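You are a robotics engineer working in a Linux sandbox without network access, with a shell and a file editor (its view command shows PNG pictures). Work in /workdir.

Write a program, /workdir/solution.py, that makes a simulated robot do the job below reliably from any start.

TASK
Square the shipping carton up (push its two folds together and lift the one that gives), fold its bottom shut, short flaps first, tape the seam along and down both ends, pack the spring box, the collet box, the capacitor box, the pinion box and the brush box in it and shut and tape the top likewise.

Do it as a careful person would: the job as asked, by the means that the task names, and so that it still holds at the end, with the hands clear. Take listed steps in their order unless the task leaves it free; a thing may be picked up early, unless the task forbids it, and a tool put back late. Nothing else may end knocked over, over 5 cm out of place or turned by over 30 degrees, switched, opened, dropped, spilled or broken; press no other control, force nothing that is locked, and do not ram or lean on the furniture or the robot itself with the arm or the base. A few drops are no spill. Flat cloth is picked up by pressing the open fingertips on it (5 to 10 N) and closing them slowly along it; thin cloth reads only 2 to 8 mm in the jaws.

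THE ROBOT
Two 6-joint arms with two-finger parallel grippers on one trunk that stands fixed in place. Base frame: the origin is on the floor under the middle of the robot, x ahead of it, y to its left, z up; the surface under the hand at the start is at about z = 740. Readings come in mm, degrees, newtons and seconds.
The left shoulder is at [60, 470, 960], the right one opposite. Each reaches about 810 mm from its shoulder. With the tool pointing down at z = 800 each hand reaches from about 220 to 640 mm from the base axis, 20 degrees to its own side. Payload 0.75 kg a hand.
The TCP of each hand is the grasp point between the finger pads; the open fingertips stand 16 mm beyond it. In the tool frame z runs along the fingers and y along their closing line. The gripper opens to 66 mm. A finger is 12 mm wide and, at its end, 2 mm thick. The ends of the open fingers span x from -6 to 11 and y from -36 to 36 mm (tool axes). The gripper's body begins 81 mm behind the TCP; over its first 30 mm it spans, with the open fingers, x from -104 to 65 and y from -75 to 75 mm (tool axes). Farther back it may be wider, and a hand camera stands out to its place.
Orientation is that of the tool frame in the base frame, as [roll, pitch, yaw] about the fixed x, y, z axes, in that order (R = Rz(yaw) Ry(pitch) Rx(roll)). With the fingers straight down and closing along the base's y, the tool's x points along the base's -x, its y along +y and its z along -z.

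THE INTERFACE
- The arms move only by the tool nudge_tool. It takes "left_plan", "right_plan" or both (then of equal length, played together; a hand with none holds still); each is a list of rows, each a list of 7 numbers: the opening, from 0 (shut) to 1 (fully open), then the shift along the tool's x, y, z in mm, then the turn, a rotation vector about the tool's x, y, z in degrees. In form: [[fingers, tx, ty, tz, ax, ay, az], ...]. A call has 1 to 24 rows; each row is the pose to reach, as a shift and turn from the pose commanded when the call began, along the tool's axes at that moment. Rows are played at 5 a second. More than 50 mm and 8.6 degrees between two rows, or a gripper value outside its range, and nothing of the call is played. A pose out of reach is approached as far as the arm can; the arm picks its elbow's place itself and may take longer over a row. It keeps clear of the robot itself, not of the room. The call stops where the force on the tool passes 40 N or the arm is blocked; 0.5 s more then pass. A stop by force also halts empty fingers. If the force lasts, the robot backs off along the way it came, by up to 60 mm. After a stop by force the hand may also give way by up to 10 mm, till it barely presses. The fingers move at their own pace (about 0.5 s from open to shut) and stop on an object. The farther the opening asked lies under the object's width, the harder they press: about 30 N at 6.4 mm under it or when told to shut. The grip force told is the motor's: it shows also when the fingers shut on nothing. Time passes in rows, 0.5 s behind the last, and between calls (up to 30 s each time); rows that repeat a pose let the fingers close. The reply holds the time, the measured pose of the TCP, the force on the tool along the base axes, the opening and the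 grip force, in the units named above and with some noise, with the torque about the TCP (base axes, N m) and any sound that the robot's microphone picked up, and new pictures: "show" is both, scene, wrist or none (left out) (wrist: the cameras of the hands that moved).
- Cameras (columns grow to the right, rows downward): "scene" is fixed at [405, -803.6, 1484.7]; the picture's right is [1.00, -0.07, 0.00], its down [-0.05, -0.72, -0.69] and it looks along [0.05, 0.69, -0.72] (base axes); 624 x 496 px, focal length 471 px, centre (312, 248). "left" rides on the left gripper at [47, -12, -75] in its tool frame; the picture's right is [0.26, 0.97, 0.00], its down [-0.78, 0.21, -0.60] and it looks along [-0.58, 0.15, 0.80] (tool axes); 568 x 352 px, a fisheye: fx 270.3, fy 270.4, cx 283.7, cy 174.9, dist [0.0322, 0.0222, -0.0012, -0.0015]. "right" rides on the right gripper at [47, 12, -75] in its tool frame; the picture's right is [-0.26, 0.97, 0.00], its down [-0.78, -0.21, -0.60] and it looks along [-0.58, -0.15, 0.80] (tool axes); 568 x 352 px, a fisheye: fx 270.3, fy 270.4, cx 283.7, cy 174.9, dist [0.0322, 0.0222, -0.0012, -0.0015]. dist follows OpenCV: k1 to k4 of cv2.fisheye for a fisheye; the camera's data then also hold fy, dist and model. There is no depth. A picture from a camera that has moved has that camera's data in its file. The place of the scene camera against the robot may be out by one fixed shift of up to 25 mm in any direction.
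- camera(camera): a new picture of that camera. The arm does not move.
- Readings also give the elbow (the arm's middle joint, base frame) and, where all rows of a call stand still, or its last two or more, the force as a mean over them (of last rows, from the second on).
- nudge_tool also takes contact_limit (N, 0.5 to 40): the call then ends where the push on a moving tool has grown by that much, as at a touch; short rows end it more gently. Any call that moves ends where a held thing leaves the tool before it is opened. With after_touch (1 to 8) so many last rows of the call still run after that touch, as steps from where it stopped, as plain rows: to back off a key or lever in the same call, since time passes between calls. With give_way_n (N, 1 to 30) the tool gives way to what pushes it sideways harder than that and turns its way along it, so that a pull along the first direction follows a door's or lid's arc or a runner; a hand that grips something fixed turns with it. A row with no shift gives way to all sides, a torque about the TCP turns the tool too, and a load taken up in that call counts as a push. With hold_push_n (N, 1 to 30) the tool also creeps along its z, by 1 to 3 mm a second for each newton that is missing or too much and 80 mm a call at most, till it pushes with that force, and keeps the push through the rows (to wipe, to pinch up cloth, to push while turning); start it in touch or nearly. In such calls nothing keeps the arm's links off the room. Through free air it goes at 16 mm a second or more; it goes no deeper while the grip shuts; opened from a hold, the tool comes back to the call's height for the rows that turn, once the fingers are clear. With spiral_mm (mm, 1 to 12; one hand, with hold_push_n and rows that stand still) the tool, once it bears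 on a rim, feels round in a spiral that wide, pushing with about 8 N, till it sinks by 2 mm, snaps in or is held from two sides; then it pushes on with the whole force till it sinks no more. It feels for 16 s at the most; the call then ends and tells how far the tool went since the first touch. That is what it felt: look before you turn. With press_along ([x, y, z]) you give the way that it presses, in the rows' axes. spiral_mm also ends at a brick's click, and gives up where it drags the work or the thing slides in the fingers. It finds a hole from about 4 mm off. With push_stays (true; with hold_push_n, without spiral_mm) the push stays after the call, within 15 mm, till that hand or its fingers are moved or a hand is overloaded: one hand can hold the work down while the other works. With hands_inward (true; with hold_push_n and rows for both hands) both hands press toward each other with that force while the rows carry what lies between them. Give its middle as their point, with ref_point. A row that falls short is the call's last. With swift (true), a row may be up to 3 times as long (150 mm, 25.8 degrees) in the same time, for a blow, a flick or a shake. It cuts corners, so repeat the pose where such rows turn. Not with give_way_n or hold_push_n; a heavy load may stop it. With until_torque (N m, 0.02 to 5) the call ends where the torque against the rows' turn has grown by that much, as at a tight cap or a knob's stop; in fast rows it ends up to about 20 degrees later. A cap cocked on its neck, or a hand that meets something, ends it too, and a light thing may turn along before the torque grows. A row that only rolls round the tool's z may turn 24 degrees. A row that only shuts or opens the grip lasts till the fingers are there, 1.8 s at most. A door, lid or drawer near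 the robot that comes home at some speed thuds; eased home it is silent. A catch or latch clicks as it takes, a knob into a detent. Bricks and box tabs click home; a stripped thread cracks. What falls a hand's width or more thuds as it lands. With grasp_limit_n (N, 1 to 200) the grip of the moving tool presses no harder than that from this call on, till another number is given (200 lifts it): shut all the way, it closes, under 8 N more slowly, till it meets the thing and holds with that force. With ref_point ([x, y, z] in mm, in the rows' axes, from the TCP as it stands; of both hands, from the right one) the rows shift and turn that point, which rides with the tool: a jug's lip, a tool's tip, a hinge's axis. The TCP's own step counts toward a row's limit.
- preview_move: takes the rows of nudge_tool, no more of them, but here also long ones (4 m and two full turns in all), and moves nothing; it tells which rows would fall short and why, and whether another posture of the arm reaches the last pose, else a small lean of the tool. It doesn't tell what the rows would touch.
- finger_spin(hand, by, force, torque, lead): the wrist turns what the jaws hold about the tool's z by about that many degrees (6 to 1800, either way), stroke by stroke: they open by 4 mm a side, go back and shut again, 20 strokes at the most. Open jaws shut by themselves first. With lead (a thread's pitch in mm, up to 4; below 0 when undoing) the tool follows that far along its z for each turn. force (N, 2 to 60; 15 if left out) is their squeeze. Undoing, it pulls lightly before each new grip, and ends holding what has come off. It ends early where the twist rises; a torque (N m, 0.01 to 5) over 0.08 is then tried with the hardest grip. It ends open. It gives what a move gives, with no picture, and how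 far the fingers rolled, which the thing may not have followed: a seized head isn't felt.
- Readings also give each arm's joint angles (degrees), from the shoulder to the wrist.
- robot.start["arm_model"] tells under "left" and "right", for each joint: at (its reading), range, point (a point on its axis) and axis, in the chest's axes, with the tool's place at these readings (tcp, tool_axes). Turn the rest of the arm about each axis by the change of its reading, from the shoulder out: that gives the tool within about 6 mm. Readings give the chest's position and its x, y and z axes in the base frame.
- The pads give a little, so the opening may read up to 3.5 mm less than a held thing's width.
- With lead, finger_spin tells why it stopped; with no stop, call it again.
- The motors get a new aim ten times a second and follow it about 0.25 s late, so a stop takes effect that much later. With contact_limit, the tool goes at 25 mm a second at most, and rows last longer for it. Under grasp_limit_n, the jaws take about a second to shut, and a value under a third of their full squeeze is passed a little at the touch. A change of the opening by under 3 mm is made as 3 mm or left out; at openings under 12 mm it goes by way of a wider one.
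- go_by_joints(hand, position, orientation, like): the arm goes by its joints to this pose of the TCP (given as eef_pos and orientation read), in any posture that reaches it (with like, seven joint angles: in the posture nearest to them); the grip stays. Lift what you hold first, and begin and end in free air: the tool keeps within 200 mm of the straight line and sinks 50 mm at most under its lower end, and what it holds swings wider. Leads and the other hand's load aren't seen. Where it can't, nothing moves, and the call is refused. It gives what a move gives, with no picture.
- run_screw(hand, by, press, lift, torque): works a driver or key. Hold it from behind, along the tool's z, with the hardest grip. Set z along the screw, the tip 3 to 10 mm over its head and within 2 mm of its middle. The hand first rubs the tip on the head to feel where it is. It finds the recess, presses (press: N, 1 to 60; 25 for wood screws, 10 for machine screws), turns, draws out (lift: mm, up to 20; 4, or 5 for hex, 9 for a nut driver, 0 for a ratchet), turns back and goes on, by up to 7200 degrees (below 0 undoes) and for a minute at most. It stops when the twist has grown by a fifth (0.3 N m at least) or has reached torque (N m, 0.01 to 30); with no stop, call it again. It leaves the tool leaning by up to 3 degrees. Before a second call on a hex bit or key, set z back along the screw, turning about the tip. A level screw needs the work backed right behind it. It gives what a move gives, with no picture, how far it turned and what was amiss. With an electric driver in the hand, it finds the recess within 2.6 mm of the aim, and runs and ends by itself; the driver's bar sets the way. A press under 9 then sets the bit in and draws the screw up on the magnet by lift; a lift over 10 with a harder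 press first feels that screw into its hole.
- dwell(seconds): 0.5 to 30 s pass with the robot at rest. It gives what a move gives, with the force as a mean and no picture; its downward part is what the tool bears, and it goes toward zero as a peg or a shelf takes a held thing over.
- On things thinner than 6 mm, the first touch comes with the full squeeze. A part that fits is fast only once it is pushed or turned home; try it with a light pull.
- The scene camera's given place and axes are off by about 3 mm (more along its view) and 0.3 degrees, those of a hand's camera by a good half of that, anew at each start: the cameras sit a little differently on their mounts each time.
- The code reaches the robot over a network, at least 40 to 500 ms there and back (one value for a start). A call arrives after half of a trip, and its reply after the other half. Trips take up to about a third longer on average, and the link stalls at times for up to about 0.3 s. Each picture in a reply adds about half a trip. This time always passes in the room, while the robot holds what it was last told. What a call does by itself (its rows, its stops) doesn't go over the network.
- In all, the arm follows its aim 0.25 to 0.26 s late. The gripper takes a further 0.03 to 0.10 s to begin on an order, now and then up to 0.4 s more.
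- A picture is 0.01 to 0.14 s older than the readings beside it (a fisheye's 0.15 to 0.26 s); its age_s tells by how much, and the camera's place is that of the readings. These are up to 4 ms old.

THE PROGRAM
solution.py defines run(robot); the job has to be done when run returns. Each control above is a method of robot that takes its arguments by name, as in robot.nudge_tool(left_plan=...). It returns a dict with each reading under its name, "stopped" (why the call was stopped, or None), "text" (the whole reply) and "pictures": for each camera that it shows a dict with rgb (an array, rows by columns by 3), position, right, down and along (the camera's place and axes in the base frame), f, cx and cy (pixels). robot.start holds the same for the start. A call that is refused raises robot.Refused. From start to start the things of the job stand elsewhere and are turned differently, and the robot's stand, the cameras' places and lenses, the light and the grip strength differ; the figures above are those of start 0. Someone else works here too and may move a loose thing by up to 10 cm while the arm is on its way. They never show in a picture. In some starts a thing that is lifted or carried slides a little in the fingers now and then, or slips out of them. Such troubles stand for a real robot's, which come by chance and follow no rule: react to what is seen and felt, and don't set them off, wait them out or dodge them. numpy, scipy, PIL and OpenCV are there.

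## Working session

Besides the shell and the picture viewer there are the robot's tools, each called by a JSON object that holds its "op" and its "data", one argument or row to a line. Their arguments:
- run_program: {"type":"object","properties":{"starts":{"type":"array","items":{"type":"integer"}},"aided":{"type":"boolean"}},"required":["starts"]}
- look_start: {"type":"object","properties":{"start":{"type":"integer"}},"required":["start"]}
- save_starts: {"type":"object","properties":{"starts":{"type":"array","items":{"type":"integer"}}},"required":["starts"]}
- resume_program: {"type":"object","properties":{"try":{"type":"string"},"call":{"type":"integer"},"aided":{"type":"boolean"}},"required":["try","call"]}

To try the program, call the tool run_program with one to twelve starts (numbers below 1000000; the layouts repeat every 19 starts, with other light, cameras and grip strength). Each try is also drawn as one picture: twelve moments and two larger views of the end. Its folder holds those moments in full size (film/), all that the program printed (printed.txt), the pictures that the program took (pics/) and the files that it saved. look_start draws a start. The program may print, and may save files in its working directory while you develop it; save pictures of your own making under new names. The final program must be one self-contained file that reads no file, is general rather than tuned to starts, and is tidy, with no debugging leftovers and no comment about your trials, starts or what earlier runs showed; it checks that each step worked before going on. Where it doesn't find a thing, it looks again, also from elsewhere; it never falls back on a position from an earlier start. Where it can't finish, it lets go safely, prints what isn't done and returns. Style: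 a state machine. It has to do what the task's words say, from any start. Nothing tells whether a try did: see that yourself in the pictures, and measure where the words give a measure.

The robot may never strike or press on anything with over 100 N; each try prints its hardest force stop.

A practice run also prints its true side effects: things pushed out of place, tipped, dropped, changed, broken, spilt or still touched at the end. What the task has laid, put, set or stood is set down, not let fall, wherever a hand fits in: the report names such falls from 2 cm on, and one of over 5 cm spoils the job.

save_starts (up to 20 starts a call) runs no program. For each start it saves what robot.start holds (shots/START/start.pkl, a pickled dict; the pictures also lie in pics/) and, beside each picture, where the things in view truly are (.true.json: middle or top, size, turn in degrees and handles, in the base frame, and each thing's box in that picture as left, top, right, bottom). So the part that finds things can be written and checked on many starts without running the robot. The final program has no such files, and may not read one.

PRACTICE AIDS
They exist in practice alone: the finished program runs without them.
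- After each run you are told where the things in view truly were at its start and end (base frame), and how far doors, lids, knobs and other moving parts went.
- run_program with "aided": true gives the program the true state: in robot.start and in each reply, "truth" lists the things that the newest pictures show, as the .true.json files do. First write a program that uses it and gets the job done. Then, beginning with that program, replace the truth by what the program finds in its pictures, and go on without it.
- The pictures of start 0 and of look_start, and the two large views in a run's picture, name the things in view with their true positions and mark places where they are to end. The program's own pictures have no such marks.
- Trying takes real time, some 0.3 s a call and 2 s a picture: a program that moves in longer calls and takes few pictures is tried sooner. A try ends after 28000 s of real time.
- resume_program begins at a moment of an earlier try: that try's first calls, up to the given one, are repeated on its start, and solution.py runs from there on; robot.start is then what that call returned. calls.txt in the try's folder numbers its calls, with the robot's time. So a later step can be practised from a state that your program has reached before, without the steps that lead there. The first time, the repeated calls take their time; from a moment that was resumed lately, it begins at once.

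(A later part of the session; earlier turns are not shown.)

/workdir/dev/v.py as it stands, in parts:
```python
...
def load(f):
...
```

{"op": "run_program", "data": {
  "starts": [1001,1002,1003,1004,1005,1006,1007,1008,1009,1010,1011,1012],
  "aided": false
}}

```text
start 1001: the program ran to its end; ended at 2048 s after 865 calls; force stops 0; side effects: none; picture: runs/114_start1001/film.png
truly, at the start (base frame, mm): shipping carton middle [468.0, -157.0, 742.0], turned -81.0 degrees; spring box middle [299.0, 15.0, 753.0], turned -166.0 degrees; shipping carton inside top [426.0, -164.0, 818.0], turned -81.0 degrees; collet box middle [334.0, 137.0, 755.0], turned 130.0 degrees; capacitor box middle [383.0, 19.0, 756.0], turned -81.0 degrees; pinion box middle [474.0, 189.0, 758.0], turned -179.0 degrees; brush box middle [493.0, 88.0, 752.0], turned -100.0 degrees; shipping carton back bottom flap middle [406.0, -319.0, 751.0], turned to 0.0 degrees (shut 90.0, open 0.0); shipping carton back wall middle [491.0, -305.0, 751.0], turned to 178.0 degrees (shut 90.0, open 0.0); shipping carton right bottom flap middle [415.0, -353.0, 744.0], turned to -0.0 degrees (shut 90.0, open 0.0); shipping carton right wall middle [497.0, -340.0, 744.0], turned to 2.0 degrees (shut 90.0, open 0.0); shipping carton front bottom flap middle [382.0, -171.0, 742.0], turned to 0.0 degrees (shut 90.0, open 0.0); shipping carton back top flap middle [576.0, -292.0, 751.0], turned to 0.0 degrees (shut 90.0, open 0.0); shipping carton left bottom flap middle [381.0, -135.0, 748.0], turned to 0.0 degrees (shut 90.0, open 0.0); shipping carton left wall middle [462.0, -122.0, 748.0], turned to 2.0 degrees (shut 90.0, open 0.0); shipping carton right top flap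 middle [578.0, -327.0, 744.0], turned to -0.0 degrees (shut 90.0, open 0.0)
truly, at the end (base frame, mm): shipping carton middle [486.0, -101.0, 790.0], turned -41.0 degrees; shipping carton inside top [436.0, -159.0, 748.0], turned -41.0 degrees
truly, parts that move: shipping carton back bottom flap turns from 90 (shut) to 0 (open) degrees: 0 at the start, -10 to 90.6 on the way, 90 at the end; shipping carton back wall turns from 90 (shut) to 0 (open) degrees: 178 at the start, 45.6 to 178 on the way, 91.9 at the end; shipping carton right bottom flap turns from 90 (shut) to 0 (open) degrees: -0 at the start, -0 to 141.7 on the way, 89.7 at the end; shipping carton right wall turns from 90 (shut) to 0 (open) degrees: 2 at the start, 2 to 134.4 on the way, 88.1 at the end; shipping carton front bottom flap turns from 90 (shut) to 0 (open) degrees: 0 at the start, -4.9 to 90.3 on the way, 90 at the end; shipping carton back top flap turns from 90 (shut) to 0 (open) degrees: 0 at the start, -101.9 to 90.3 on the way, 90 at the end; shipping carton left bottom flap turns from 90 (shut) to 0 (open) degrees: 0 at the start, -2 to 142.2 on the way, 89.7 at the end; shipping carton left wall turns from 90 (shut) to 0 (open) degrees: 2 at the start, 2 to 134.4 on the way, 88.1 at the end
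clear: the fingers have missed the brush box
The carton is packed, shut and taped.

start 1002: the program ran to its end; ended at 2030 s after 785 calls; force stops 0; side effects: none; picture: runs/114_start1002/film.png
truly, at the start (base frame, mm): shipping carton middle [462.0, -41.0, 742.0], turned -97.0 degrees; spring box middle [302.0, 197.0, 753.0], turned 113.0 degrees; shipping carton inside top [420.0, -36.0, 818.0], turned -97.0 degrees; collet box middle [303.0, 300.0, 755.0], turned -41.0 degrees; capacitor box middle [405.0, 155.0, 756.0], turned -81.0 degrees; pinion box middle [529.0, 182.0, 758.0], turned 48.0 degrees; brush box middle [299.0, 96.0, 752.0], turned 173.0 degrees; shipping carton front bottom flap middle [376.0, -31.0, 742.0], turned to 0.0 degrees (shut 90.0, open 0.0); shipping carton left bottom flap middle [384.0, 4.0, 748.0], turned to 0.0 degrees (shut 90.0, open 0.0); shipping carton back bottom flap middle [359.0, -180.0, 751.0], turned to 0.0 degrees (shut 90.0, open 0.0); shipping carton right bottom flap middle [359.0, -215.0, 744.0], turned to -0.0 degrees (shut 90.0, open 0.0); shipping carton left wall middle [466.0, -6.0, 748.0], turned to 2.0 degrees (shut 90.0, open 0.0); shipping carton back wall middle [444.0, -190.0, 751.0], turned to 178.0 degrees (shut 90.0, open 0.0); shipping carton front top flap middle [547.0, -51.0, 742.0], turned to 0.0 degrees (shut 90.0, open 0.0); shipping carton left top flap middle [548.0, -15.0, 748.0], turned to 0.0 degrees (shut 90.0, open 0.0); shipping carton back top flap middle [530.0, -200.0, 751.0], turned to 0.0 degrees (shut 90.0, open 0.0)
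truly, at the end (base frame, mm): shipping carton middle [479.0, -115.0, 790.0], turned -40.0 degrees; shipping carton inside top [430.0, -174.0, 748.0], turned -40.0 degrees
truly, parts that move: shipping carton front bottom flap turns from 90 (shut) to 0 (open) degrees: 0 at the start, -1.6 to 90.3 on the way, 90 at the end; shipping carton left bottom flap turns from 90 (shut) to 0 (open) degrees: 0 at the start, -2.6 to 141.8 on the way, 89.7 at the end; shipping carton back bottom flap turns from 90 (shut) to 0 (open) degrees: 0 at the start, -11.3 to 90.3 on the way, 90 at the end; shipping carton right bottom flap turns from 90 (shut) to 0 (open) degrees: -0 at the start, -3.3 to 145 on the way, 89.7 at the end; shipping carton left wall turns from 90 (shut) to 0 (open) degrees: 2 at the start, 2 to 135 on the way, 89 at the end; shipping carton back wall turns from 90 (shut) to 0 (open) degrees: 178 at the start, 45 to 178 on the way, 90.9 at the end; shipping carton front top flap turns from 90 (shut) to 0 (open) degrees: 0 at the start, -106.6 to 90.3 on the way, 90.3 at the end; shipping carton left top flap turns from 90 (shut) to 0 (open) degrees: 0 at the start, -0.7 to 142.5 on the way, 90 at the end
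The carton is packed, shut and taped.

start 1003: the program ran to its end; ended at 2146 s after 842 calls; force stops 0; side effects: none; picture: runs/114_start1003/film.png
truly, at the start (base frame, mm): shipping carton middle [468.0, -144.0, 742.0], turned -75.0 degrees; spring box middle [331.0, 90.0, 753.0], turned 2.0 degrees; shipping carton inside top [428.0, -155.0, 818.0], turned -75.0 degrees; collet box middle [566.0, 96.0, 755.0], turned 117.0 degrees; capacitor box middle [478.0, 195.0, 756.0], turned -23.0 degrees; pinion box middle [328.0, 183.0, 758.0], turned -26.0 degrees; brush box middle [438.0, 68.0, 752.0], turned 55.0 degrees; shipping carton left bottom flap middle [380.0, -131.0, 748.0], turned to 0.0 degrees (shut 90.0, open 0.0); shipping carton front bottom flap middle [385.0, -166.0, 742.0], turned to 0.0 degrees (shut 90.0, open 0.0); shipping carton left wall middle [459.0, -110.0, 748.0], turned to 2.0 degrees (shut 90.0, open 0.0); shipping carton back bottom flap middle [424.0, -311.0, 751.0], turned to 0.0 degrees (shut 90.0, open 0.0); shipping carton back wall middle [507.0, -288.0, 751.0], turned to 178.0 degrees (shut 90.0, open 0.0); shipping carton right bottom flap middle [437.0, -344.0, 744.0], turned to -0.0 degrees (shut 90.0, open 0.0); shipping carton left top flap middle [539.0, -88.0, 748.0], turned to 0.0 degrees (shut 90.0, open 0.0); shipping carton right wall middle [517.0, -322.0, 744.0], turned to 2.0 degrees (shut 90.0, open 0.0); shipping carton front top flap middle [552.0, -121.0, 742.0], turned to 0.0 degrees (shut 90.0, open 0.0)
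truly, at the end (base frame, mm): shipping carton middle [495.0, -101.0, 790.0], turned -42.0 degrees; shipping carton inside top [444.0, -158.0, 748.0], turned -42.0 degrees
truly, parts that move: shipping carton left bottom flap turns from 90 (shut) to 0 (open) degrees: 0 at the start, -3.9 to 143.1 on the way, 89.7 at the end; shipping carton front bottom flap turns from 90 (shut) to 0 (open) degrees: 0 at the start, -1.5 to 90.3 on the way, 90 at the end; shipping carton left wall turns from 90 (shut) to 0 (open) degrees: 2 at the start, 2 to 135 on the way, 88.4 at the end; shipping carton back bottom flap turns from 90 (shut) to 0 (open) degrees: 0 at the start, -5.4 to 90.3 on the way, 90 at the end; shipping carton back wall turns from 90 (shut) to 0 (open) degrees: 178 at the start, 45 to 178 on the way, 91.6 at the end; shipping carton right bottom flap turns from 90 (shut) to 0 (open) degrees: -0 at the start, -3.5 to 145.4 on the way, 89.7 at the end; shipping carton left top flap turns from 90 (shut) to 0 (open) degrees: 0 at the start, -1.6 to 142.5 on the way, 90 at the end; shipping carton right wall turns from 90 (shut) to 0 (open) degrees: 2 at the start, 2 to 135 on the way, 88.4 at the end
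seek: a box is not in sight
pack: the fingers have missed the collet box
The carton is packed, shut and taped.

start 1004: the program ran to its end; ended at 2118 s after 821 calls; force stops 0; side effects: none; picture: runs/114_start1004/film.png
truly, at the start (base frame, mm): shipping carton middle [496.0, -186.0, 742.0], turned -73.0 degrees; spring box middle [493.0, 232.0, 753.0], turned -134.0 degrees; shipping carton inside top [456.0, -198.0, 818.0], turned -73.0 degrees; collet box middle [298.0, 104.0, 755.0], turned 137.0 degrees; capacitor box middle [464.0, 4.0, 756.0], turned 71.0 degrees; pinion box middle [289.0, 194.0, 758.0], turned 21.0 degrees; brush box middle [348.0, -7.0, 752.0], turned -83.0 degrees; shipping carton left bottom flap middle [407.0, -177.0, 748.0], turned to 0.0 degrees (shut 90.0, open 0.0); shipping carton front bottom flap middle [414.0, -211.0, 742.0], turned to 0.0 degrees (shut 90.0, open 0.0); shipping carton left wall middle [486.0, -152.0, 748.0], turned to 2.0 degrees (shut 90.0, open 0.0); shipping carton back bottom flap middle [458.0, -354.0, 751.0], turned to 0.0 degrees (shut 90.0, open 0.0); shipping carton right bottom flap middle [472.0, -387.0, 744.0], turned to -0.0 degrees (shut 90.0, open 0.0); shipping carton back wall middle [541.0, -329.0, 751.0], turned to 178.0 degrees (shut 90.0, open 0.0); shipping carton left top flap middle [565.0, -128.0, 748.0], turned to 0.0 degrees (shut 90.0, open 0.0); shipping carton front top flap middle [579.0, -160.0, 742.0], turned to 0.0 degrees (shut 90.0, open 0.0); shipping carton right wall middle [551.0, -363.0, 744.0], turned to 2.0 degrees (shut 90.0, open 0.0)
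truly, at the end (base frame, mm): shipping carton middle [503.0, -104.0, 790.0], turned -47.0 degrees; shipping carton inside top [447.0, -156.0, 748.0], turned -47.0 degrees
truly, parts that move: shipping carton left bottom flap turns from 90 (shut) to 0 (open) degrees: 0 at the start, -1.2 to 141.7 on the way, 89.7 at the end; shipping carton front bottom flap turns from 90 (shut) to 0 (open) degrees: 0 at the start, -4.2 to 90.3 on the way, 90 at the end; shipping carton left wall turns from 90 (shut) to 0 (open) degrees: 2 at the start, 2 to 133.5 on the way, 88.4 at the end; shipping carton back bottom flap turns from 90 (shut) to 0 (open) degrees: 0 at the start, -8.7 to 90.3 on the way, 90 at the end; shipping carton right bottom flap turns from 90 (shut) to 0 (open) degrees: -0 at the start, -0 to 146.9 on the way, 89.7 at the end; shipping carton back wall turns from 90 (shut) to 0 (open) degrees: 178 at the start, 46.5 to 178 on the way, 91.6 at the end; shipping carton left top flap turns from 90 (shut) to 0 (open) degrees: 0 at the start, -1.2 to 142.4 on the way, 90 at the end; shipping carton front top flap turns from 90 (shut) to 0 (open) degrees: 0 at the start, -104.2 to 90.3 on the way, 90.3 at the end
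The carton is packed, shut and taped.

start 1005: the program ran to its end; ended at 1929 s after 819 calls; force stops 0; side effects: none; picture: runs/114_start1005/film.png
truly, at the start (base frame, mm): shipping carton middle [362.0, -101.0, 742.0], turned -66.0 degrees; spring box middle [317.0, 106.0, 753.0], turned -157.0 degrees; shipping carton inside top [323.0, -118.0, 818.0], turned -66.0 degrees; collet box middle [554.0, 73.0, 755.0], turned -72.0 degrees; capacitor box middle [430.0, 112.0, 756.0], turned -74.0 degrees; pinion box middle [512.0, 170.0, 758.0], turned 71.0 degrees; brush box middle [421.0, 228.0, 752.0], turned 12.0 degrees; shipping carton back wall middle [423.0, -238.0, 751.0], turned to 178.0 degrees (shut 90.0, open 0.0); shipping carton left wall middle [347.0, -69.0, 748.0], turned to 2.0 degrees (shut 90.0, open 0.0); shipping carton front top flap middle [440.0, -66.0, 742.0], turned to 0.0 degrees (shut 90.0, open 0.0); shipping carton left top flap middle [423.0, -36.0, 748.0], turned to 0.0 degrees (shut 90.0, open 0.0); shipping carton back top flap middle [501.0, -203.0, 751.0], turned to 0.0 degrees (shut 90.0, open 0.0); shipping carton front bottom flap middle [283.0, -136.0, 742.0], turned to 0.0 degrees (shut 90.0, open 0.0); shipping carton left bottom flap middle [272.0, -103.0, 748.0], turned to 0.0 degrees (shut 90.0, open 0.0); shipping carton back bottom flap middle [344.0, -273.0, 751.0], turned to 0.0 degrees (shut 90.0, open 0.0); shipping carton right wall middle [437.0, -270.0, 744.0], turned to 2.0 degrees (shut 90.0, open 0.0)
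truly, at the end (base frame, mm): shipping carton middle [494.0, -93.0, 790.0], turned -44.0 degrees; shipping carton inside top [440.0, -148.0, 748.0], turned -44.0 degrees
truly, parts that move: shipping carton back wall turns from 90 (shut) to 0 (open) degrees: 178 at the start, 46.5 to 178 on the way, 92.6 at the end; shipping carton left wall turns from 90 (shut) to 0 (open) degrees: 2 at the start, 2 to 133.5 on the way, 87.4 at the end; shipping carton front top flap turns from 90 (shut) to 0 (open) degrees: 0 at the start, -99.9 to 90.3 on the way, 90.3 at the end; shipping carton left top flap turns from 90 (shut) to 0 (open) degrees: 0 at the start, 0 to 142.5 on the way, 90 at the end; shipping carton back top flap turns from 90 (shut) to 0 (open) degrees: 0 at the start, -99.6 to 90.3 on the way, 90.1 at the end; shipping carton front bottom flap turns from 90 (shut) to 0 (open) degrees: 0 at the start, -4.7 to 90.3 on the way, 90 at the end; shipping carton left bottom flap turns from 90 (shut) to 0 (open) degrees: 0 at the start, 0 to 142.9 on the way, 89.7 at the end; shipping carton back bottom flap turns from 90 (shut) to 0 (open) degrees: 0 at the start, -10.4 to 90.3 on the way, 90 at the end
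The carton is packed, shut and taped.

start 1006: the program ran to its end; ended at 2054 s after 834 calls; force stops 0; side effects: none; picture: runs/114_start1006/film.png
truly, at the start (base frame, mm): shipping carton middle [463.0, -45.0, 742.0], turned -90.0 degrees; spring box middle [440.0, 269.0, 753.0], turned -82.0 degrees; shipping carton inside top [421.0, -45.0, 818.0], turned -90.0 degrees; collet box middle [370.0, 283.0, 755.0], turned -106.0 degrees; capacitor box middle [462.0, 148.0, 756.0], turned -169.0 degrees; pinion box middle [515.0, 281.0, 758.0], turned -7.0 degrees; brush box middle [593.0, 277.0, 752.0], turned 98.0 degrees; shipping carton left bottom flap middle [381.0, -9.0, 748.0], turned to 0.0 degrees (shut 90.0, open 0.0); shipping carton left wall middle [463.0, -10.0, 748.0], turned to 2.0 degrees (shut 90.0, open 0.0); shipping carton front bottom flap middle [377.0, -44.0, 742.0], turned to 0.0 degrees (shut 90.0, open 0.0); shipping carton back bottom flap middle [376.0, -194.0, 751.0], turned to 0.0 degrees (shut 90.0, open 0.0); shipping carton right bottom flap middle [380.0, -229.0, 744.0], turned to -0.0 degrees (shut 90.0, open 0.0); shipping carton left top flap middle [546.0, -10.0, 748.0], turned to 0.0 degrees (shut 90.0, open 0.0); shipping carton back wall middle [463.0, -195.0, 751.0], turned to 178.0 degrees (shut 90.0, open 0.0); shipping carton right wall middle [462.0, -230.0, 744.0], turned to 2.0 degrees (shut 90.0, open 0.0); shipping carton front top flap middle [550.0, -45.0, 742.0], turned to 0.0 degrees (shut 90.0, open 0.0)
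truly, at the end (base frame, mm): shipping carton middle [489.0, -108.0, 790.0], turned -43.0 degrees; shipping carton inside top [437.0, -165.0, 748.0], turned -43.0 degrees
truly, parts that move: shipping carton left bottom flap turns from 90 (shut) to 0 (open) degrees: 0 at the start, 0 to 143 on the way, 89.7 at the end; shipping carton left wall turns from 90 (shut) to 0 (open) degrees: 2 at the start, 2 to 135 on the way, 87.4 at the end; shipping carton front bottom flap turns from 90 (shut) to 0 (open) degrees: 0 at the start, -3.2 to 90.3 on the way, 90 at the end; shipping carton back bottom flap turns from 90 (shut) to 0 (open) degrees: 0 at the start, -6.1 to 90.5 on the way, 90 at the end; shipping carton right bottom flap turns from 90 (shut) to 0 (open) degrees: -0 at the start, -3.5 to 144 on the way, 89.7 at the end; shipping carton left top flap turns from 90 (shut) to 0 (open) degrees: 0 at the start, 0 to 142.5 on the way, 90 at the end; shipping carton back wall turns from 90 (shut) to 0 (open) degrees: 178 at the start, 45 to 178 on the way, 92.6 at the end; shipping carton right wall turns from 90 (shut) to 0 (open) degrees: 2 at the start, 2 to 135 on the way, 87.4 at the end
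The carton is packed, shut and taped.

start 1007: the program ran to its end; ended at 2046 s after 873 calls; force stops 0; side effects: none; picture: runs/114_start1007/film.png
truly, at the start (base frame, mm): shipping carton middle [422.0, -254.0, 742.0], turned -56.0 degrees; spring box middle [583.0, 19.0, 753.0], turned 175.0 degrees; shipping carton inside top [387.0, -278.0, 818.0], turned -56.0 degrees; collet box middle [509.0, 152.0, 755.0], turned 123.0 degrees; capacitor box middle [377.0, 64.0, 756.0], turned 170.0 degrees; pinion box middle [358.0, 172.0, 758.0], turned -117.0 degrees; brush box middle [491.0, -15.0, 752.0], turned 129.0 degrees; shipping carton back bottom flap middle [433.0, -427.0, 751.0], turned to 0.0 degrees (shut 90.0, open 0.0); shipping carton back wall middle [505.0, -379.0, 751.0], turned to 178.0 degrees (shut 90.0, open 0.0); shipping carton front bottom flap middle [350.0, -302.0, 742.0], turned to 0.0 degrees (shut 90.0, open 0.0); shipping carton left bottom flap middle [334.0, -271.0, 748.0], turned to 0.0 degrees (shut 90.0, open 0.0); shipping carton left wall middle [402.0, -225.0, 748.0], turned to 2.0 degrees (shut 90.0, open 0.0); shipping carton back top flap middle [577.0, -331.0, 751.0], turned to 0.0 degrees (shut 90.0, open 0.0); shipping carton left top flap middle [471.0, -179.0, 748.0], turned to 0.0 degrees (shut 90.0, open 0.0); red tape gun middle [607.0, -597.0, 769.0], turned 5.0 degrees
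truly, at the end (base frame, mm): shipping carton middle [513.0, -92.0, 790.0], turned -43.0 degrees; shipping carton inside top [460.0, -148.0, 748.0], turned -43.0 degrees
truly, parts that move: shipping carton back bottom flap turns from 90 (shut) to 0 (open) degrees: 0 at the start, -7 to 90.5 on the way, 90 at the end; shipping carton back wall turns from 90 (shut) to 0 (open) degrees: 178 at the start, 45 to 178 on the way, 92.6 at the end; shipping carton front bottom flap turns from 90 (shut) to 0 (open) degrees: 0 at the start, -1.5 to 90.3 on the way, 90 at the end; shipping carton left bottom flap turns from 90 (shut) to 0 (open) degrees: 0 at the start, -1 to 143.2 on the way, 89.7 at the end; shipping carton left wall turns from 90 (shut) to 0 (open) degrees: 2 at the start, 2 to 135 on the way, 87.4 at the end; shipping carton back top flap turns from 90 (shut) to 0 (open) degrees: 0 at the start, -104 to 90.3 on the way, 90.1 at the end; shipping carton left top flap turns from 90 (shut) to 0 (open) degrees: 0 at the start, 0 to 142.5 on the way, 90 at the end; shipping carton front top flap turns from 90 (shut) to 0 (open) degrees: 0 at the start, -100.7 to 90.3 on the way, 90.3 at the end
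The carton is packed, shut and taped.

start 1008: the program ran to its end; ended at 2210 s after 872 calls; force stops 0; side effects: none; picture: runs/114_start1008/film.png
truly, at the start (base frame, mm): shipping carton middle [499.0, -151.0, 742.0], turned -73.0 degrees; spring box middle [354.0, 261.0, 753.0], turned -102.0 degrees; shipping carton inside top [458.0, -163.0, 818.0], turned -73.0 degrees; collet box middle [385.0, 162.0, 755.0], turned -50.0 degrees; capacitor box middle [387.0, 47.0, 756.0], turned 134.0 degrees; pinion box middle [475.0, 184.0, 758.0], turned 106.0 degrees; brush box middle [551.0, 96.0, 752.0], turned -33.0 degrees; shipping carton left bottom flap middle [410.0, -141.0, 748.0], turned to 0.0 degrees (shut 90.0, open 0.0); shipping carton front bottom flap middle [416.0, -176.0, 742.0], turned to 0.0 degrees (shut 90.0, open 0.0); shipping carton left wall middle [489.0, -117.0, 748.0], turned to 2.0 degrees (shut 90.0, open 0.0); shipping carton back bottom flap middle [459.0, -319.0, 751.0], turned to 0.0 degrees (shut 90.0, open 0.0); shipping carton right bottom flap middle [472.0, -352.0, 744.0], turned to -0.0 degrees (shut 90.0, open 0.0); shipping carton back wall middle [541.0, -295.0, 751.0], turned to 178.0 degrees (shut 90.0, open 0.0); shipping carton left top flap middle [568.0, -94.0, 748.0], turned to 0.0 degrees (shut 90.0, open 0.0); shipping carton front top flap middle [581.0, -126.0, 742.0], turned to 0.0 degrees (shut 90.0, open 0.0); shipping carton right wall middle [551.0, -328.0, 744.0], turned to 2.0 degrees (shut 90.0, open 0.0)
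truly, at the end (base frame, mm): shipping carton middle [483.0, -103.0, 790.0], turned -36.0 degrees; shipping carton inside top [438.0, -165.0, 748.0], turned -36.0 degrees
truly, parts that move: shipping carton left bottom flap turns from 90 (shut) to 0 (open) degrees: 0 at the start, 0 to 142.9 on the way, 89.7 at the end; shipping carton front bottom flap turns from 90 (shut) to 0 (open) degrees: 0 at the start, -1.5 to 90.3 on the way, 90 at the end; shipping carton left wall turns from 90 (shut) to 0 (open) degrees: 2 at the start, 2 to 134.2 on the way, 88 at the end; shipping carton back bottom flap turns from 90 (shut) to 0 (open) degrees: 0 at the start, -8.2 to 90.4 on the way, 90 at the end; shipping carton right bottom flap turns from 90 (shut) to 0 (open) degrees: -0 at the start, -0 to 145.7 on the way, 89.7 at the end; shipping carton back wall turns from 90 (shut) to 0 (open) degrees: 178 at the start, 45.8 to 178 on the way, 92 at the end; shipping carton left top flap turns from 90 (shut) to 0 (open) degrees: 0 at the start, -1.7 to 142.5 on the way, 90 at the end; shipping carton front top flap turns from 90 (shut) to 0 (open) degrees: 0 at the start, -92.8 to 90.3 on the way, 90.3 at the end
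pack: the fingers have missed the collet box
pack: stopped in row 6 (left hand): the held thing left the tool; the commanded pose is now the measured one
The carton is packed, shut and taped.

start 1009: the program ran to its end; ended at 2219 s after 847 calls; force stops 0; side effects: none; picture: runs/114_start1009/film.png
truly, at the start (base frame, mm): shipping carton middle [418.0, -123.0, 742.0], turned -68.0 degrees; spring box middle [561.0, 24.0, 753.0], turned -179.0 degrees; shipping carton inside top [379.0, -138.0, 818.0], turned -68.0 degrees; collet box middle [368.0, 153.0, 755.0], turned -89.0 degrees; capacitor box middle [404.0, 54.0, 756.0], turned 13.0 degrees; pinion box middle [285.0, 187.0, 758.0], turned 83.0 degrees; brush box middle [524.0, 211.0, 752.0], turned -101.0 degrees; shipping carton left bottom flap middle [328.0, -121.0, 748.0], turned to 0.0 degrees (shut 90.0, open 0.0); shipping carton front bottom flap middle [338.0, -155.0, 742.0], turned to 0.0 degrees (shut 90.0, open 0.0); shipping carton left wall middle [405.0, -90.0, 748.0], turned to 2.0 degrees (shut 90.0, open 0.0); shipping carton back bottom flap middle [394.0, -294.0, 751.0], turned to 0.0 degrees (shut 90.0, open 0.0); shipping carton left top flap middle [481.0, -59.0, 748.0], turned to 0.0 degrees (shut 90.0, open 0.0); shipping carton front top flap middle [498.0, -90.0, 742.0], turned to 0.0 degrees (shut 90.0, open 0.0); shipping carton back wall middle [474.0, -262.0, 751.0], turned to 178.0 degrees (shut 90.0, open 0.0); shipping carton right bottom flap middle [411.0, -325.0, 744.0], turned to -0.0 degrees (shut 90.0, open 0.0); shipping carton right wall middle [487.0, -295.0, 744.0], turned to 2.0 degrees (shut 90.0, open 0.0)
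truly, at the end (base frame, mm): shipping carton middle [495.0, -94.0, 790.0], turned -43.0 degrees; shipping carton inside top [442.0, -151.0, 748.0], turned -43.0 degrees
truly, parts that move: shipping carton left bottom flap turns from 90 (shut) to 0 (open) degrees: 0 at the start, -2.1 to 143.4 on the way, 89.7 at the end; shipping carton front bottom flap turns from 90 (shut) to 0 (open) degrees: 0 at the start, -4.8 to 90.3 on the way, 90 at the end; shipping carton left wall turns from 90 (shut) to 0 (open) degrees: 2 at the start, 2 to 133 on the way, 87.5 at the end; shipping carton back bottom flap turns from 90 (shut) to 0 (open) degrees: 0 at the start, -10.7 to 90.3 on the way, 90 at the end; shipping carton left top flap turns from 90 (shut) to 0 (open) degrees: 0 at the start, -1.4 to 142.5 on the way, 90 at the end; shipping carton front top flap turns from 90 (shut) to 0 (open) degrees: 0 at the start, -103.4 to 90.3 on the way, 90.3 at the end; shipping carton back wall turns from 90 (shut) to 0 (open) degrees: 178 at the start, 47 to 178 on the way, 92.5 at the end; shipping carton right bottom flap turns from 90 (shut) to 0 (open) degrees: -0 at the start, -0 to 146.7 on the way, 89.7 at the end
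clear: the fingers have missed the capacitor box
The carton is packed, shut and taped.

start 1010: the program ran to its end; ended at 2018 s after 864 calls; force stops 0; side effects: none; picture: runs/114_start1010/film.png
truly, at the start (base frame, mm): spring box middle [297.0, 55.0, 753.0], turned -163.0 degrees; shipping carton inside top [404.0, -99.0, 818.0], turned -85.0 degrees; collet box middle [335.0, 126.0, 755.0], turned -10.0 degrees; capacitor box middle [292.0, -123.0, 756.0], turned 103.0 degrees; pinion box middle [427.0, 125.0, 758.0], turned 165.0 degrees; brush box middle [501.0, 120.0, 752.0], turned 69.0 degrees; shipping carton front bottom flap middle [360.0, -103.0, 742.0], turned to 0.0 degrees (shut 90.0, open 0.0); shipping carton left bottom flap middle [361.0, -68.0, 748.0], turned to 0.0 degrees (shut 90.0, open 0.0); shipping carton back bottom flap middle [373.0, -253.0, 751.0], turned to 0.0 degrees (shut 90.0, open 0.0); shipping carton left wall middle [443.0, -61.0, 748.0], turned to 2.0 degrees (shut 90.0, open 0.0); shipping carton right bottom flap middle [380.0, -287.0, 744.0], turned to -0.0 degrees (shut 90.0, open 0.0); shipping carton back wall middle [459.0, -245.0, 751.0], turned to 178.0 degrees (shut 90.0, open 0.0); shipping carton right wall middle [462.0, -280.0, 744.0], turned to 2.0 degrees (shut 90.0, open 0.0); shipping carton left top flap middle [525.0, -54.0, 748.0], turned to 0.0 degrees (shut 90.0, open 0.0); shipping carton front top flap middle [532.0, -88.0, 742.0], turned to 0.0 degrees (shut 90.0, open 0.0); shipping carton back top flap middle [545.0, -238.0, 751.0], turned to 0.0 degrees (shut 90.0, open 0.0)
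truly, at the end (base frame, mm): shipping carton middle [483.0, -103.0, 790.0], turned -42.0 degrees; shipping carton inside top [431.0, -160.0, 748.0], turned -42.0 degrees
truly, parts that move: shipping carton front bottom flap turns from 90 (shut) to 0 (open) degrees: 0 at the start, -2.3 to 90.3 on the way, 90 at the end; shipping carton left bottom flap turns from 90 (shut) to 0 (open) degrees: 0 at the start, -0.9 to 141.4 on the way, 89.7 at the end; shipping carton back bottom flap turns from 90 (shut) to 0 (open) degrees: 0 at the start, -6.7 to 90.3 on the way, 90 at the end; shipping carton left wall turns from 90 (shut) to 0 (open) degrees: 2 at the start, 2 to 135 on the way, 88.5 at the end; shipping carton right bottom flap turns from 90 (shut) to 0 (open) degrees: -0 at the start, -3.3 to 143.5 on the way, 89.7 at the end; shipping carton back wall turns from 90 (shut) to 0 (open) degrees: 178 at the start, 45 to 178 on the way, 91.5 at the end; shipping carton right wall turns from 90 (shut) to 0 (open) degrees: 2 at the start, 2 to 135 on the way, 88.5 at the end; shipping carton left top flap turns from 90 (shut) to 0 (open) degrees: 0 at the start, -3.7 to 142.5 on the way, 90 at the end
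seek: a box is not in sight
pack: stopped in row 5 (right hand): the held thing left the tool; the commanded pose is now the measured one
The carton is packed, shut and taped.

start 1011: the program ran to its end; ended at 1976 s after 859 calls; force stops 0; side effects: none; picture: runs/114_start1011/film.png
truly, at the start (base frame, mm): shipping carton middle [471.0, -193.0, 742.0], turned -95.0 degrees; spring box middle [531.0, 99.0, 753.0], turned -130.0 degrees; shipping carton inside top [429.0, -190.0, 818.0], turned -95.0 degrees; collet box middle [452.0, 55.0, 755.0], turned 92.0 degrees; capacitor box middle [357.0, 45.0, 756.0], turned 25.0 degrees; pinion box middle [302.0, -49.0, 758.0], turned 63.0 degrees; brush box middle [323.0, 176.0, 752.0], turned -115.0 degrees; shipping carton back bottom flap middle [373.0, -336.0, 751.0], turned to 0.0 degrees (shut 90.0, open 0.0); shipping carton back wall middle [459.0, -343.0, 751.0], turned to 178.0 degrees (shut 90.0, open 0.0); shipping carton right bottom flap middle [374.0, -371.0, 744.0], turned to -0.0 degrees (shut 90.0, open 0.0); shipping carton right wall middle [456.0, -378.0, 744.0], turned to 2.0 degrees (shut 90.0, open 0.0); shipping carton back top flap middle [545.0, -350.0, 751.0], turned to 0.0 degrees (shut 90.0, open 0.0); shipping carton front bottom flap middle [385.0, -186.0, 742.0], turned to 0.0 degrees (shut 90.0, open 0.0); shipping carton right top flap middle [538.0, -384.0, 744.0], turned to -0.0 degrees (shut 90.0, open 0.0); shipping carton left bottom flap middle [392.0, -151.0, 748.0], turned to 0.0 degrees (shut 90.0, open 0.0); shipping carton left wall middle [474.0, -158.0, 748.0], turned to 2.0 degrees (shut 90.0, open 0.0)
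truly, at the end (base frame, mm): shipping carton middle [498.0, -91.0, 790.0], turned -43.0 degrees; shipping carton inside top [445.0, -147.0, 748.0], turned -43.0 degrees; red tape gun middle [466.0, -603.0, 769.0], turned 20.0 degrees
truly, parts that move: shipping carton back bottom flap turns from 90 (shut) to 0 (open) degrees: 0 at the start, -4.8 to 90.5 on the way, 90 at the end; shipping carton back wall turns from 90 (shut) to 0 (open) degrees: 178 at the start, 45 to 178 on the way, 92.6 at the end; shipping carton right bottom flap turns from 90 (shut) to 0 (open) degrees: -0 at the start, -3.3 to 142.4 on the way, 89.7 at the end; shipping carton right wall turns from 90 (shut) to 0 (open) degrees: 2 at the start, 2 to 135 on the way, 87.4 at the end; shipping carton back top flap turns from 90 (shut) to 0 (open) degrees: 0 at the start, -100.5 to 90.3 on the way, 90.1 at the end; shipping carton front bottom flap turns from 90 (shut) to 0 (open) degrees: 0 at the start, -1.5 to 90.3 on the way, 90 at the end; shipping carton right top flap turns from 90 (shut) to 0 (open) degrees: -0 at the start, -0.3 to 145 on the way, 90.1 at the end; shipping carton left bottom flap turns from 90 (shut) to 0 (open) degrees: 0 at the start, -0.9 to 142.3 on the way, 89.7 at the end
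The carton is packed, shut and taped.

start 1012: the program ran to its end; ended at 2199 s after 859 calls; force stops 0; side effects: none; picture: runs/114_start1012/film.png
truly, at the start (base frame, mm): shipping carton middle [411.0, -121.0, 742.0], turned -48.0 degrees; spring box middle [374.0, 194.0, 753.0], turned 61.0 degrees; shipping carton inside top [380.0, -149.0, 818.0], turned -48.0 degrees; collet box middle [292.0, 251.0, 755.0], turned -73.0 degrees; capacitor box middle [305.0, 105.0, 756.0], turned 89.0 degrees; pinion box middle [607.0, 109.0, 758.0], turned -51.0 degrees; brush box middle [522.0, 89.0, 752.0], turned -60.0 degrees; shipping carton left bottom flap middle [326.0, -151.0, 748.0], turned to 0.0 degrees (shut 90.0, open 0.0); shipping carton front bottom flap middle [347.0, -179.0, 742.0], turned to 0.0 degrees (shut 90.0, open 0.0); shipping carton left wall middle [387.0, -95.0, 748.0], turned to 2.0 degrees (shut 90.0, open 0.0); shipping carton left top flap middle [448.0, -40.0, 748.0], turned to 0.0 degrees (shut 90.0, open 0.0); shipping carton back bottom flap middle [448.0, -290.0, 751.0], turned to 0.0 degrees (shut 90.0, open 0.0); shipping carton front top flap middle [474.0, -63.0, 742.0], turned to 0.0 degrees (shut 90.0, open 0.0); shipping carton back wall middle [512.0, -232.0, 751.0], turned to 178.0 degrees (shut 90.0, open 0.0); shipping carton right wall middle [536.0, -258.0, 744.0], turned to 2.0 degrees (shut 90.0, open 0.0); shipping carton back top flap middle [576.0, -173.0, 751.0], turned to 0.0 degrees (shut 90.0, open 0.0)
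truly, at the end (base frame, mm): shipping carton middle [497.0, -95.0, 790.0], turned -42.0 degrees; shipping carton inside top [446.0, -152.0, 748.0], turned -42.0 degrees
truly, parts that move: shipping carton left bottom flap turns from 90 (shut) to 0 (open) degrees: 0 at the start, -5.3 to 142.7 on the way, 89.7 at the end; shipping carton front bottom flap turns from 90 (shut) to 0 (open) degrees: 0 at the start, -0.7 to 90.3 on the way, 90 at the end; shipping carton left wall turns from 90 (shut) to 0 (open) degrees: 2 at the start, 2 to 135 on the way, 87.6 at the end; shipping carton left top flap turns from 90 (shut) to 0 (open) degrees: 0 at the start, -1.8 to 142.5 on the way, 90 at the end; shipping carton back bottom flap turns from 90 (shut) to 0 (open) degrees: 0 at the start, -8.7 to 90.6 on the way, 90 at the end; shipping carton front top flap turns from 90 (shut) to 0 (open) degrees: 0 at the start, -89.2 to 90.3 on the way, 90.3 at the end; shipping carton back wall turns from 90 (shut) to 0 (open) degrees: 178 at the start, 45 to 178 on the way, 92.4 at the end; shipping carton right wall turns from 90 (shut) to 0 (open) degrees: 2 at the start, 2 to 135 on the way, 87.6 at the end
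The carton is packed, shut and taped.
```

```bash
cd /workdir; ls runs/114_start1001 runs/114_start1001/film; ls runs/114_start1001/pics | grep png | wc -l; ls runs/114_start1001/pics | grep png | tail -32 | tr '\n' ' '; tail -12 runs/114_start1001/calls.txt; cat runs/114_start1001/pics/$(ls runs/114_start1001/pics | grep json | tail -1) | head -c 600
```

```text
runs/114_start1001:
calls.txt
film
film.png
pics
printed.txt
solution.py

runs/114_start1001/film:
00_0s.png
01_178s.png
02_396s.png
03_679s.png
04_938s.png
05_1191s.png
06_1352s.png
07_1566s.png
08_1701s.png
09_1873s.png
10_1979s.png
11_2048s.png
188
745_left.png 746_right.png 749_scene.png 750_right.png 760_scene.png 761_left.png 762_right.png 766_scene.png 767_left.png 768_right.png 776_scene.png 777_left.png 778_right.png 782_scene.png 783_left.png 784_right.png 806_scene.png 807_left.png 808_right.png 811_right.png 824_scene.png 825_left.png 830_scene.png 831_left.png 836_scene.png 892_right.png 896_scene.png 897_left.png 898_right.png 901_scene.png 902_left.png 903_right.png 854 2021.3 s nudge_tool
855 2026.4 s nudge_tool
856 2026.5 s camera
857 2026.7 s camera
858 2026.9 s camera
859 2028.3 s nudge_tool
860 2029.7 s nudge_tool
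861 2033.0 s nudge_tool
862 2036.5 s nudge_tool
863 2039.7 s nudge_tool
864 2043.7 s nudge_tool
865 2047.8 s nudge_tool
{"position": [495.8, -424.9, 1007.9], "right": [-0.9487, 0.2668, 0.1696], "down": [0.2645, 0.3758, 0.8882], "along": [0.1732, 0.8875, -0.4271], "f": 270.3, "cx": 283.7, "cy": 174.9, "fy": 270.4, "dist": [0.0322, 0.0222, -0.0012, -0.0015], "model": "fisheye", "age_s": 0.182}
```

View /workdir/runs/114_start1010/film.png

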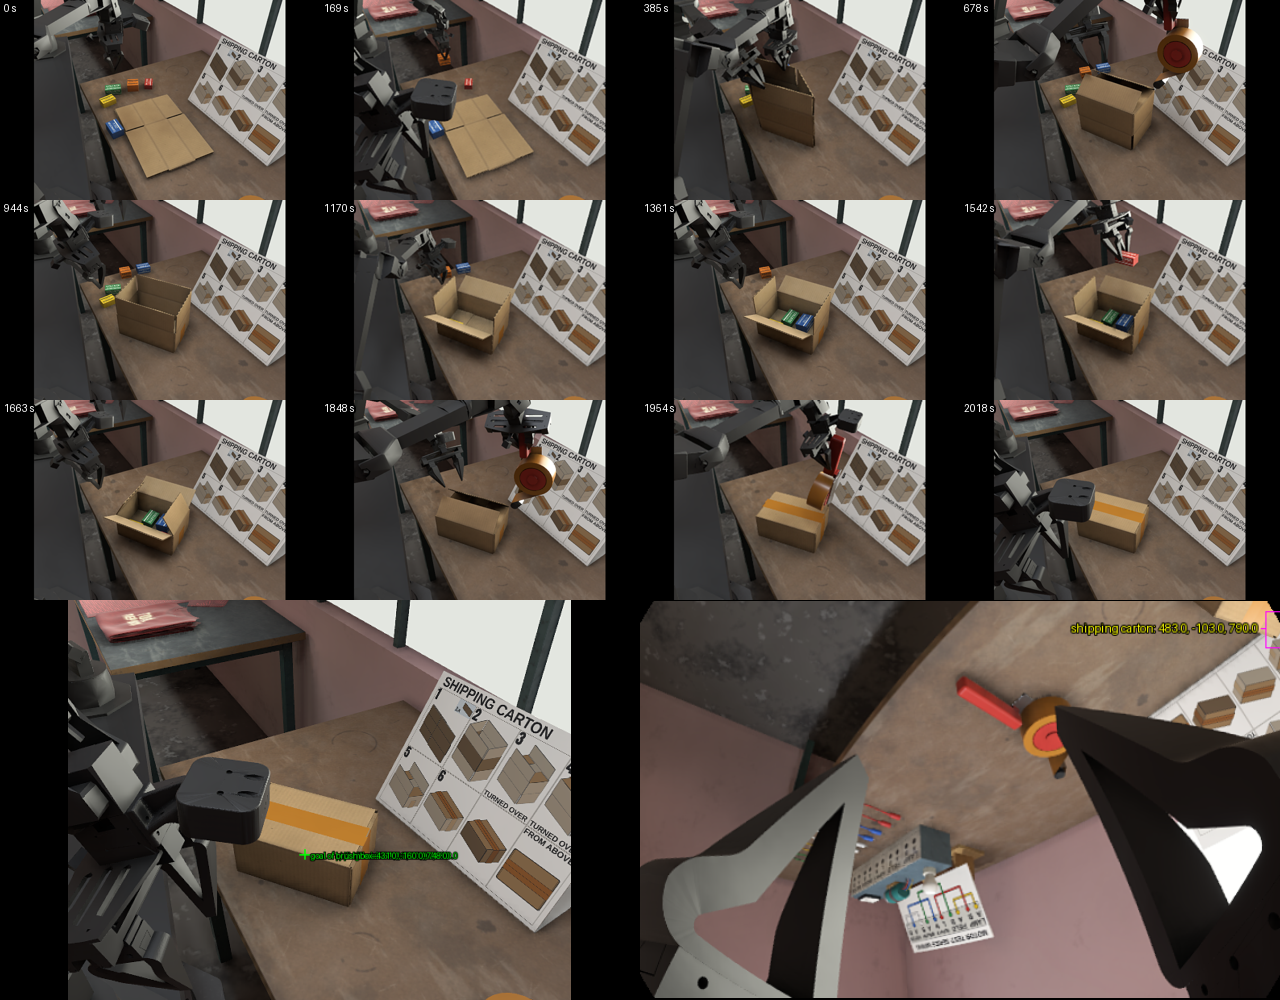

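```bash
cd /workdir && cat > dev/verify.py <<'EOF'
"""verify.py RUN: from the pictures of unaided tries: bottom tape (2), packed carton (2), top tape (2)"""
import sys,glob,json,cv2,numpy as np
def num(f): return int(f.split('/')[-1].split('_')[0])
rows=[]
for d in sorted(glob.glob(f'/workdir/runs/{sys.argv[1]}*')):
    fs=sorted(glob.glob(d+'/pics/*.png'),key=num); J=[json.load(open(f[:-4]+'.json')) for f in fs]
    checks=[i for i,(f,j) in enumerate(zip(fs,J)) if f.endswith('right.png') and fs[i-1].endswith('left.png') and j['along'][1]>0.75 and j['position'][0]>440 and j['position'][1]<-380 and j['position'][2]<1130 and -0.65<j['along'][2]<-0.1]
    stows=[i for i,(f,j) in enumerate(zip(fs,J)) if f.endswith('right.png') and fs[i-1].endswith('right.png') and fs[i-2].endswith('scene.png') and fs[i+1].endswith('scene.png') and np.hypot(j['position'][0]-440,j['position'][1]+160)<190 and j['position'][2]>960]
    def im(i,box=(100,0,468,300)):
        a=cv2.imread(fs[i])[box[1]:box[3],box[0]:box[2]]; return cv2.resize(a,(300,245),interpolation=cv2.INTER_AREA)
    s=stows[-1]; b=[c for c in checks if c<stows[0]][-1]; t=checks[-1]
    row=np.hstack([im(b-1),im(b),im(s,(70,0,500,352)),im(s+2),im(t-1),im(t)])
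    cv2.putText(row,d.split('start')[-1]+f' checks {len(checks)} stows {len(stows)}',(4,16),0,0.55,(0,255,255),2); rows.append(row)
for k in range(0,len(rows),6): cv2.imwrite(f'/tmp/v{k//6}.png',np.vstack(rows[k:k+6]))
EOF
python dev/verify.py 114_
```

```text
(no output)
```

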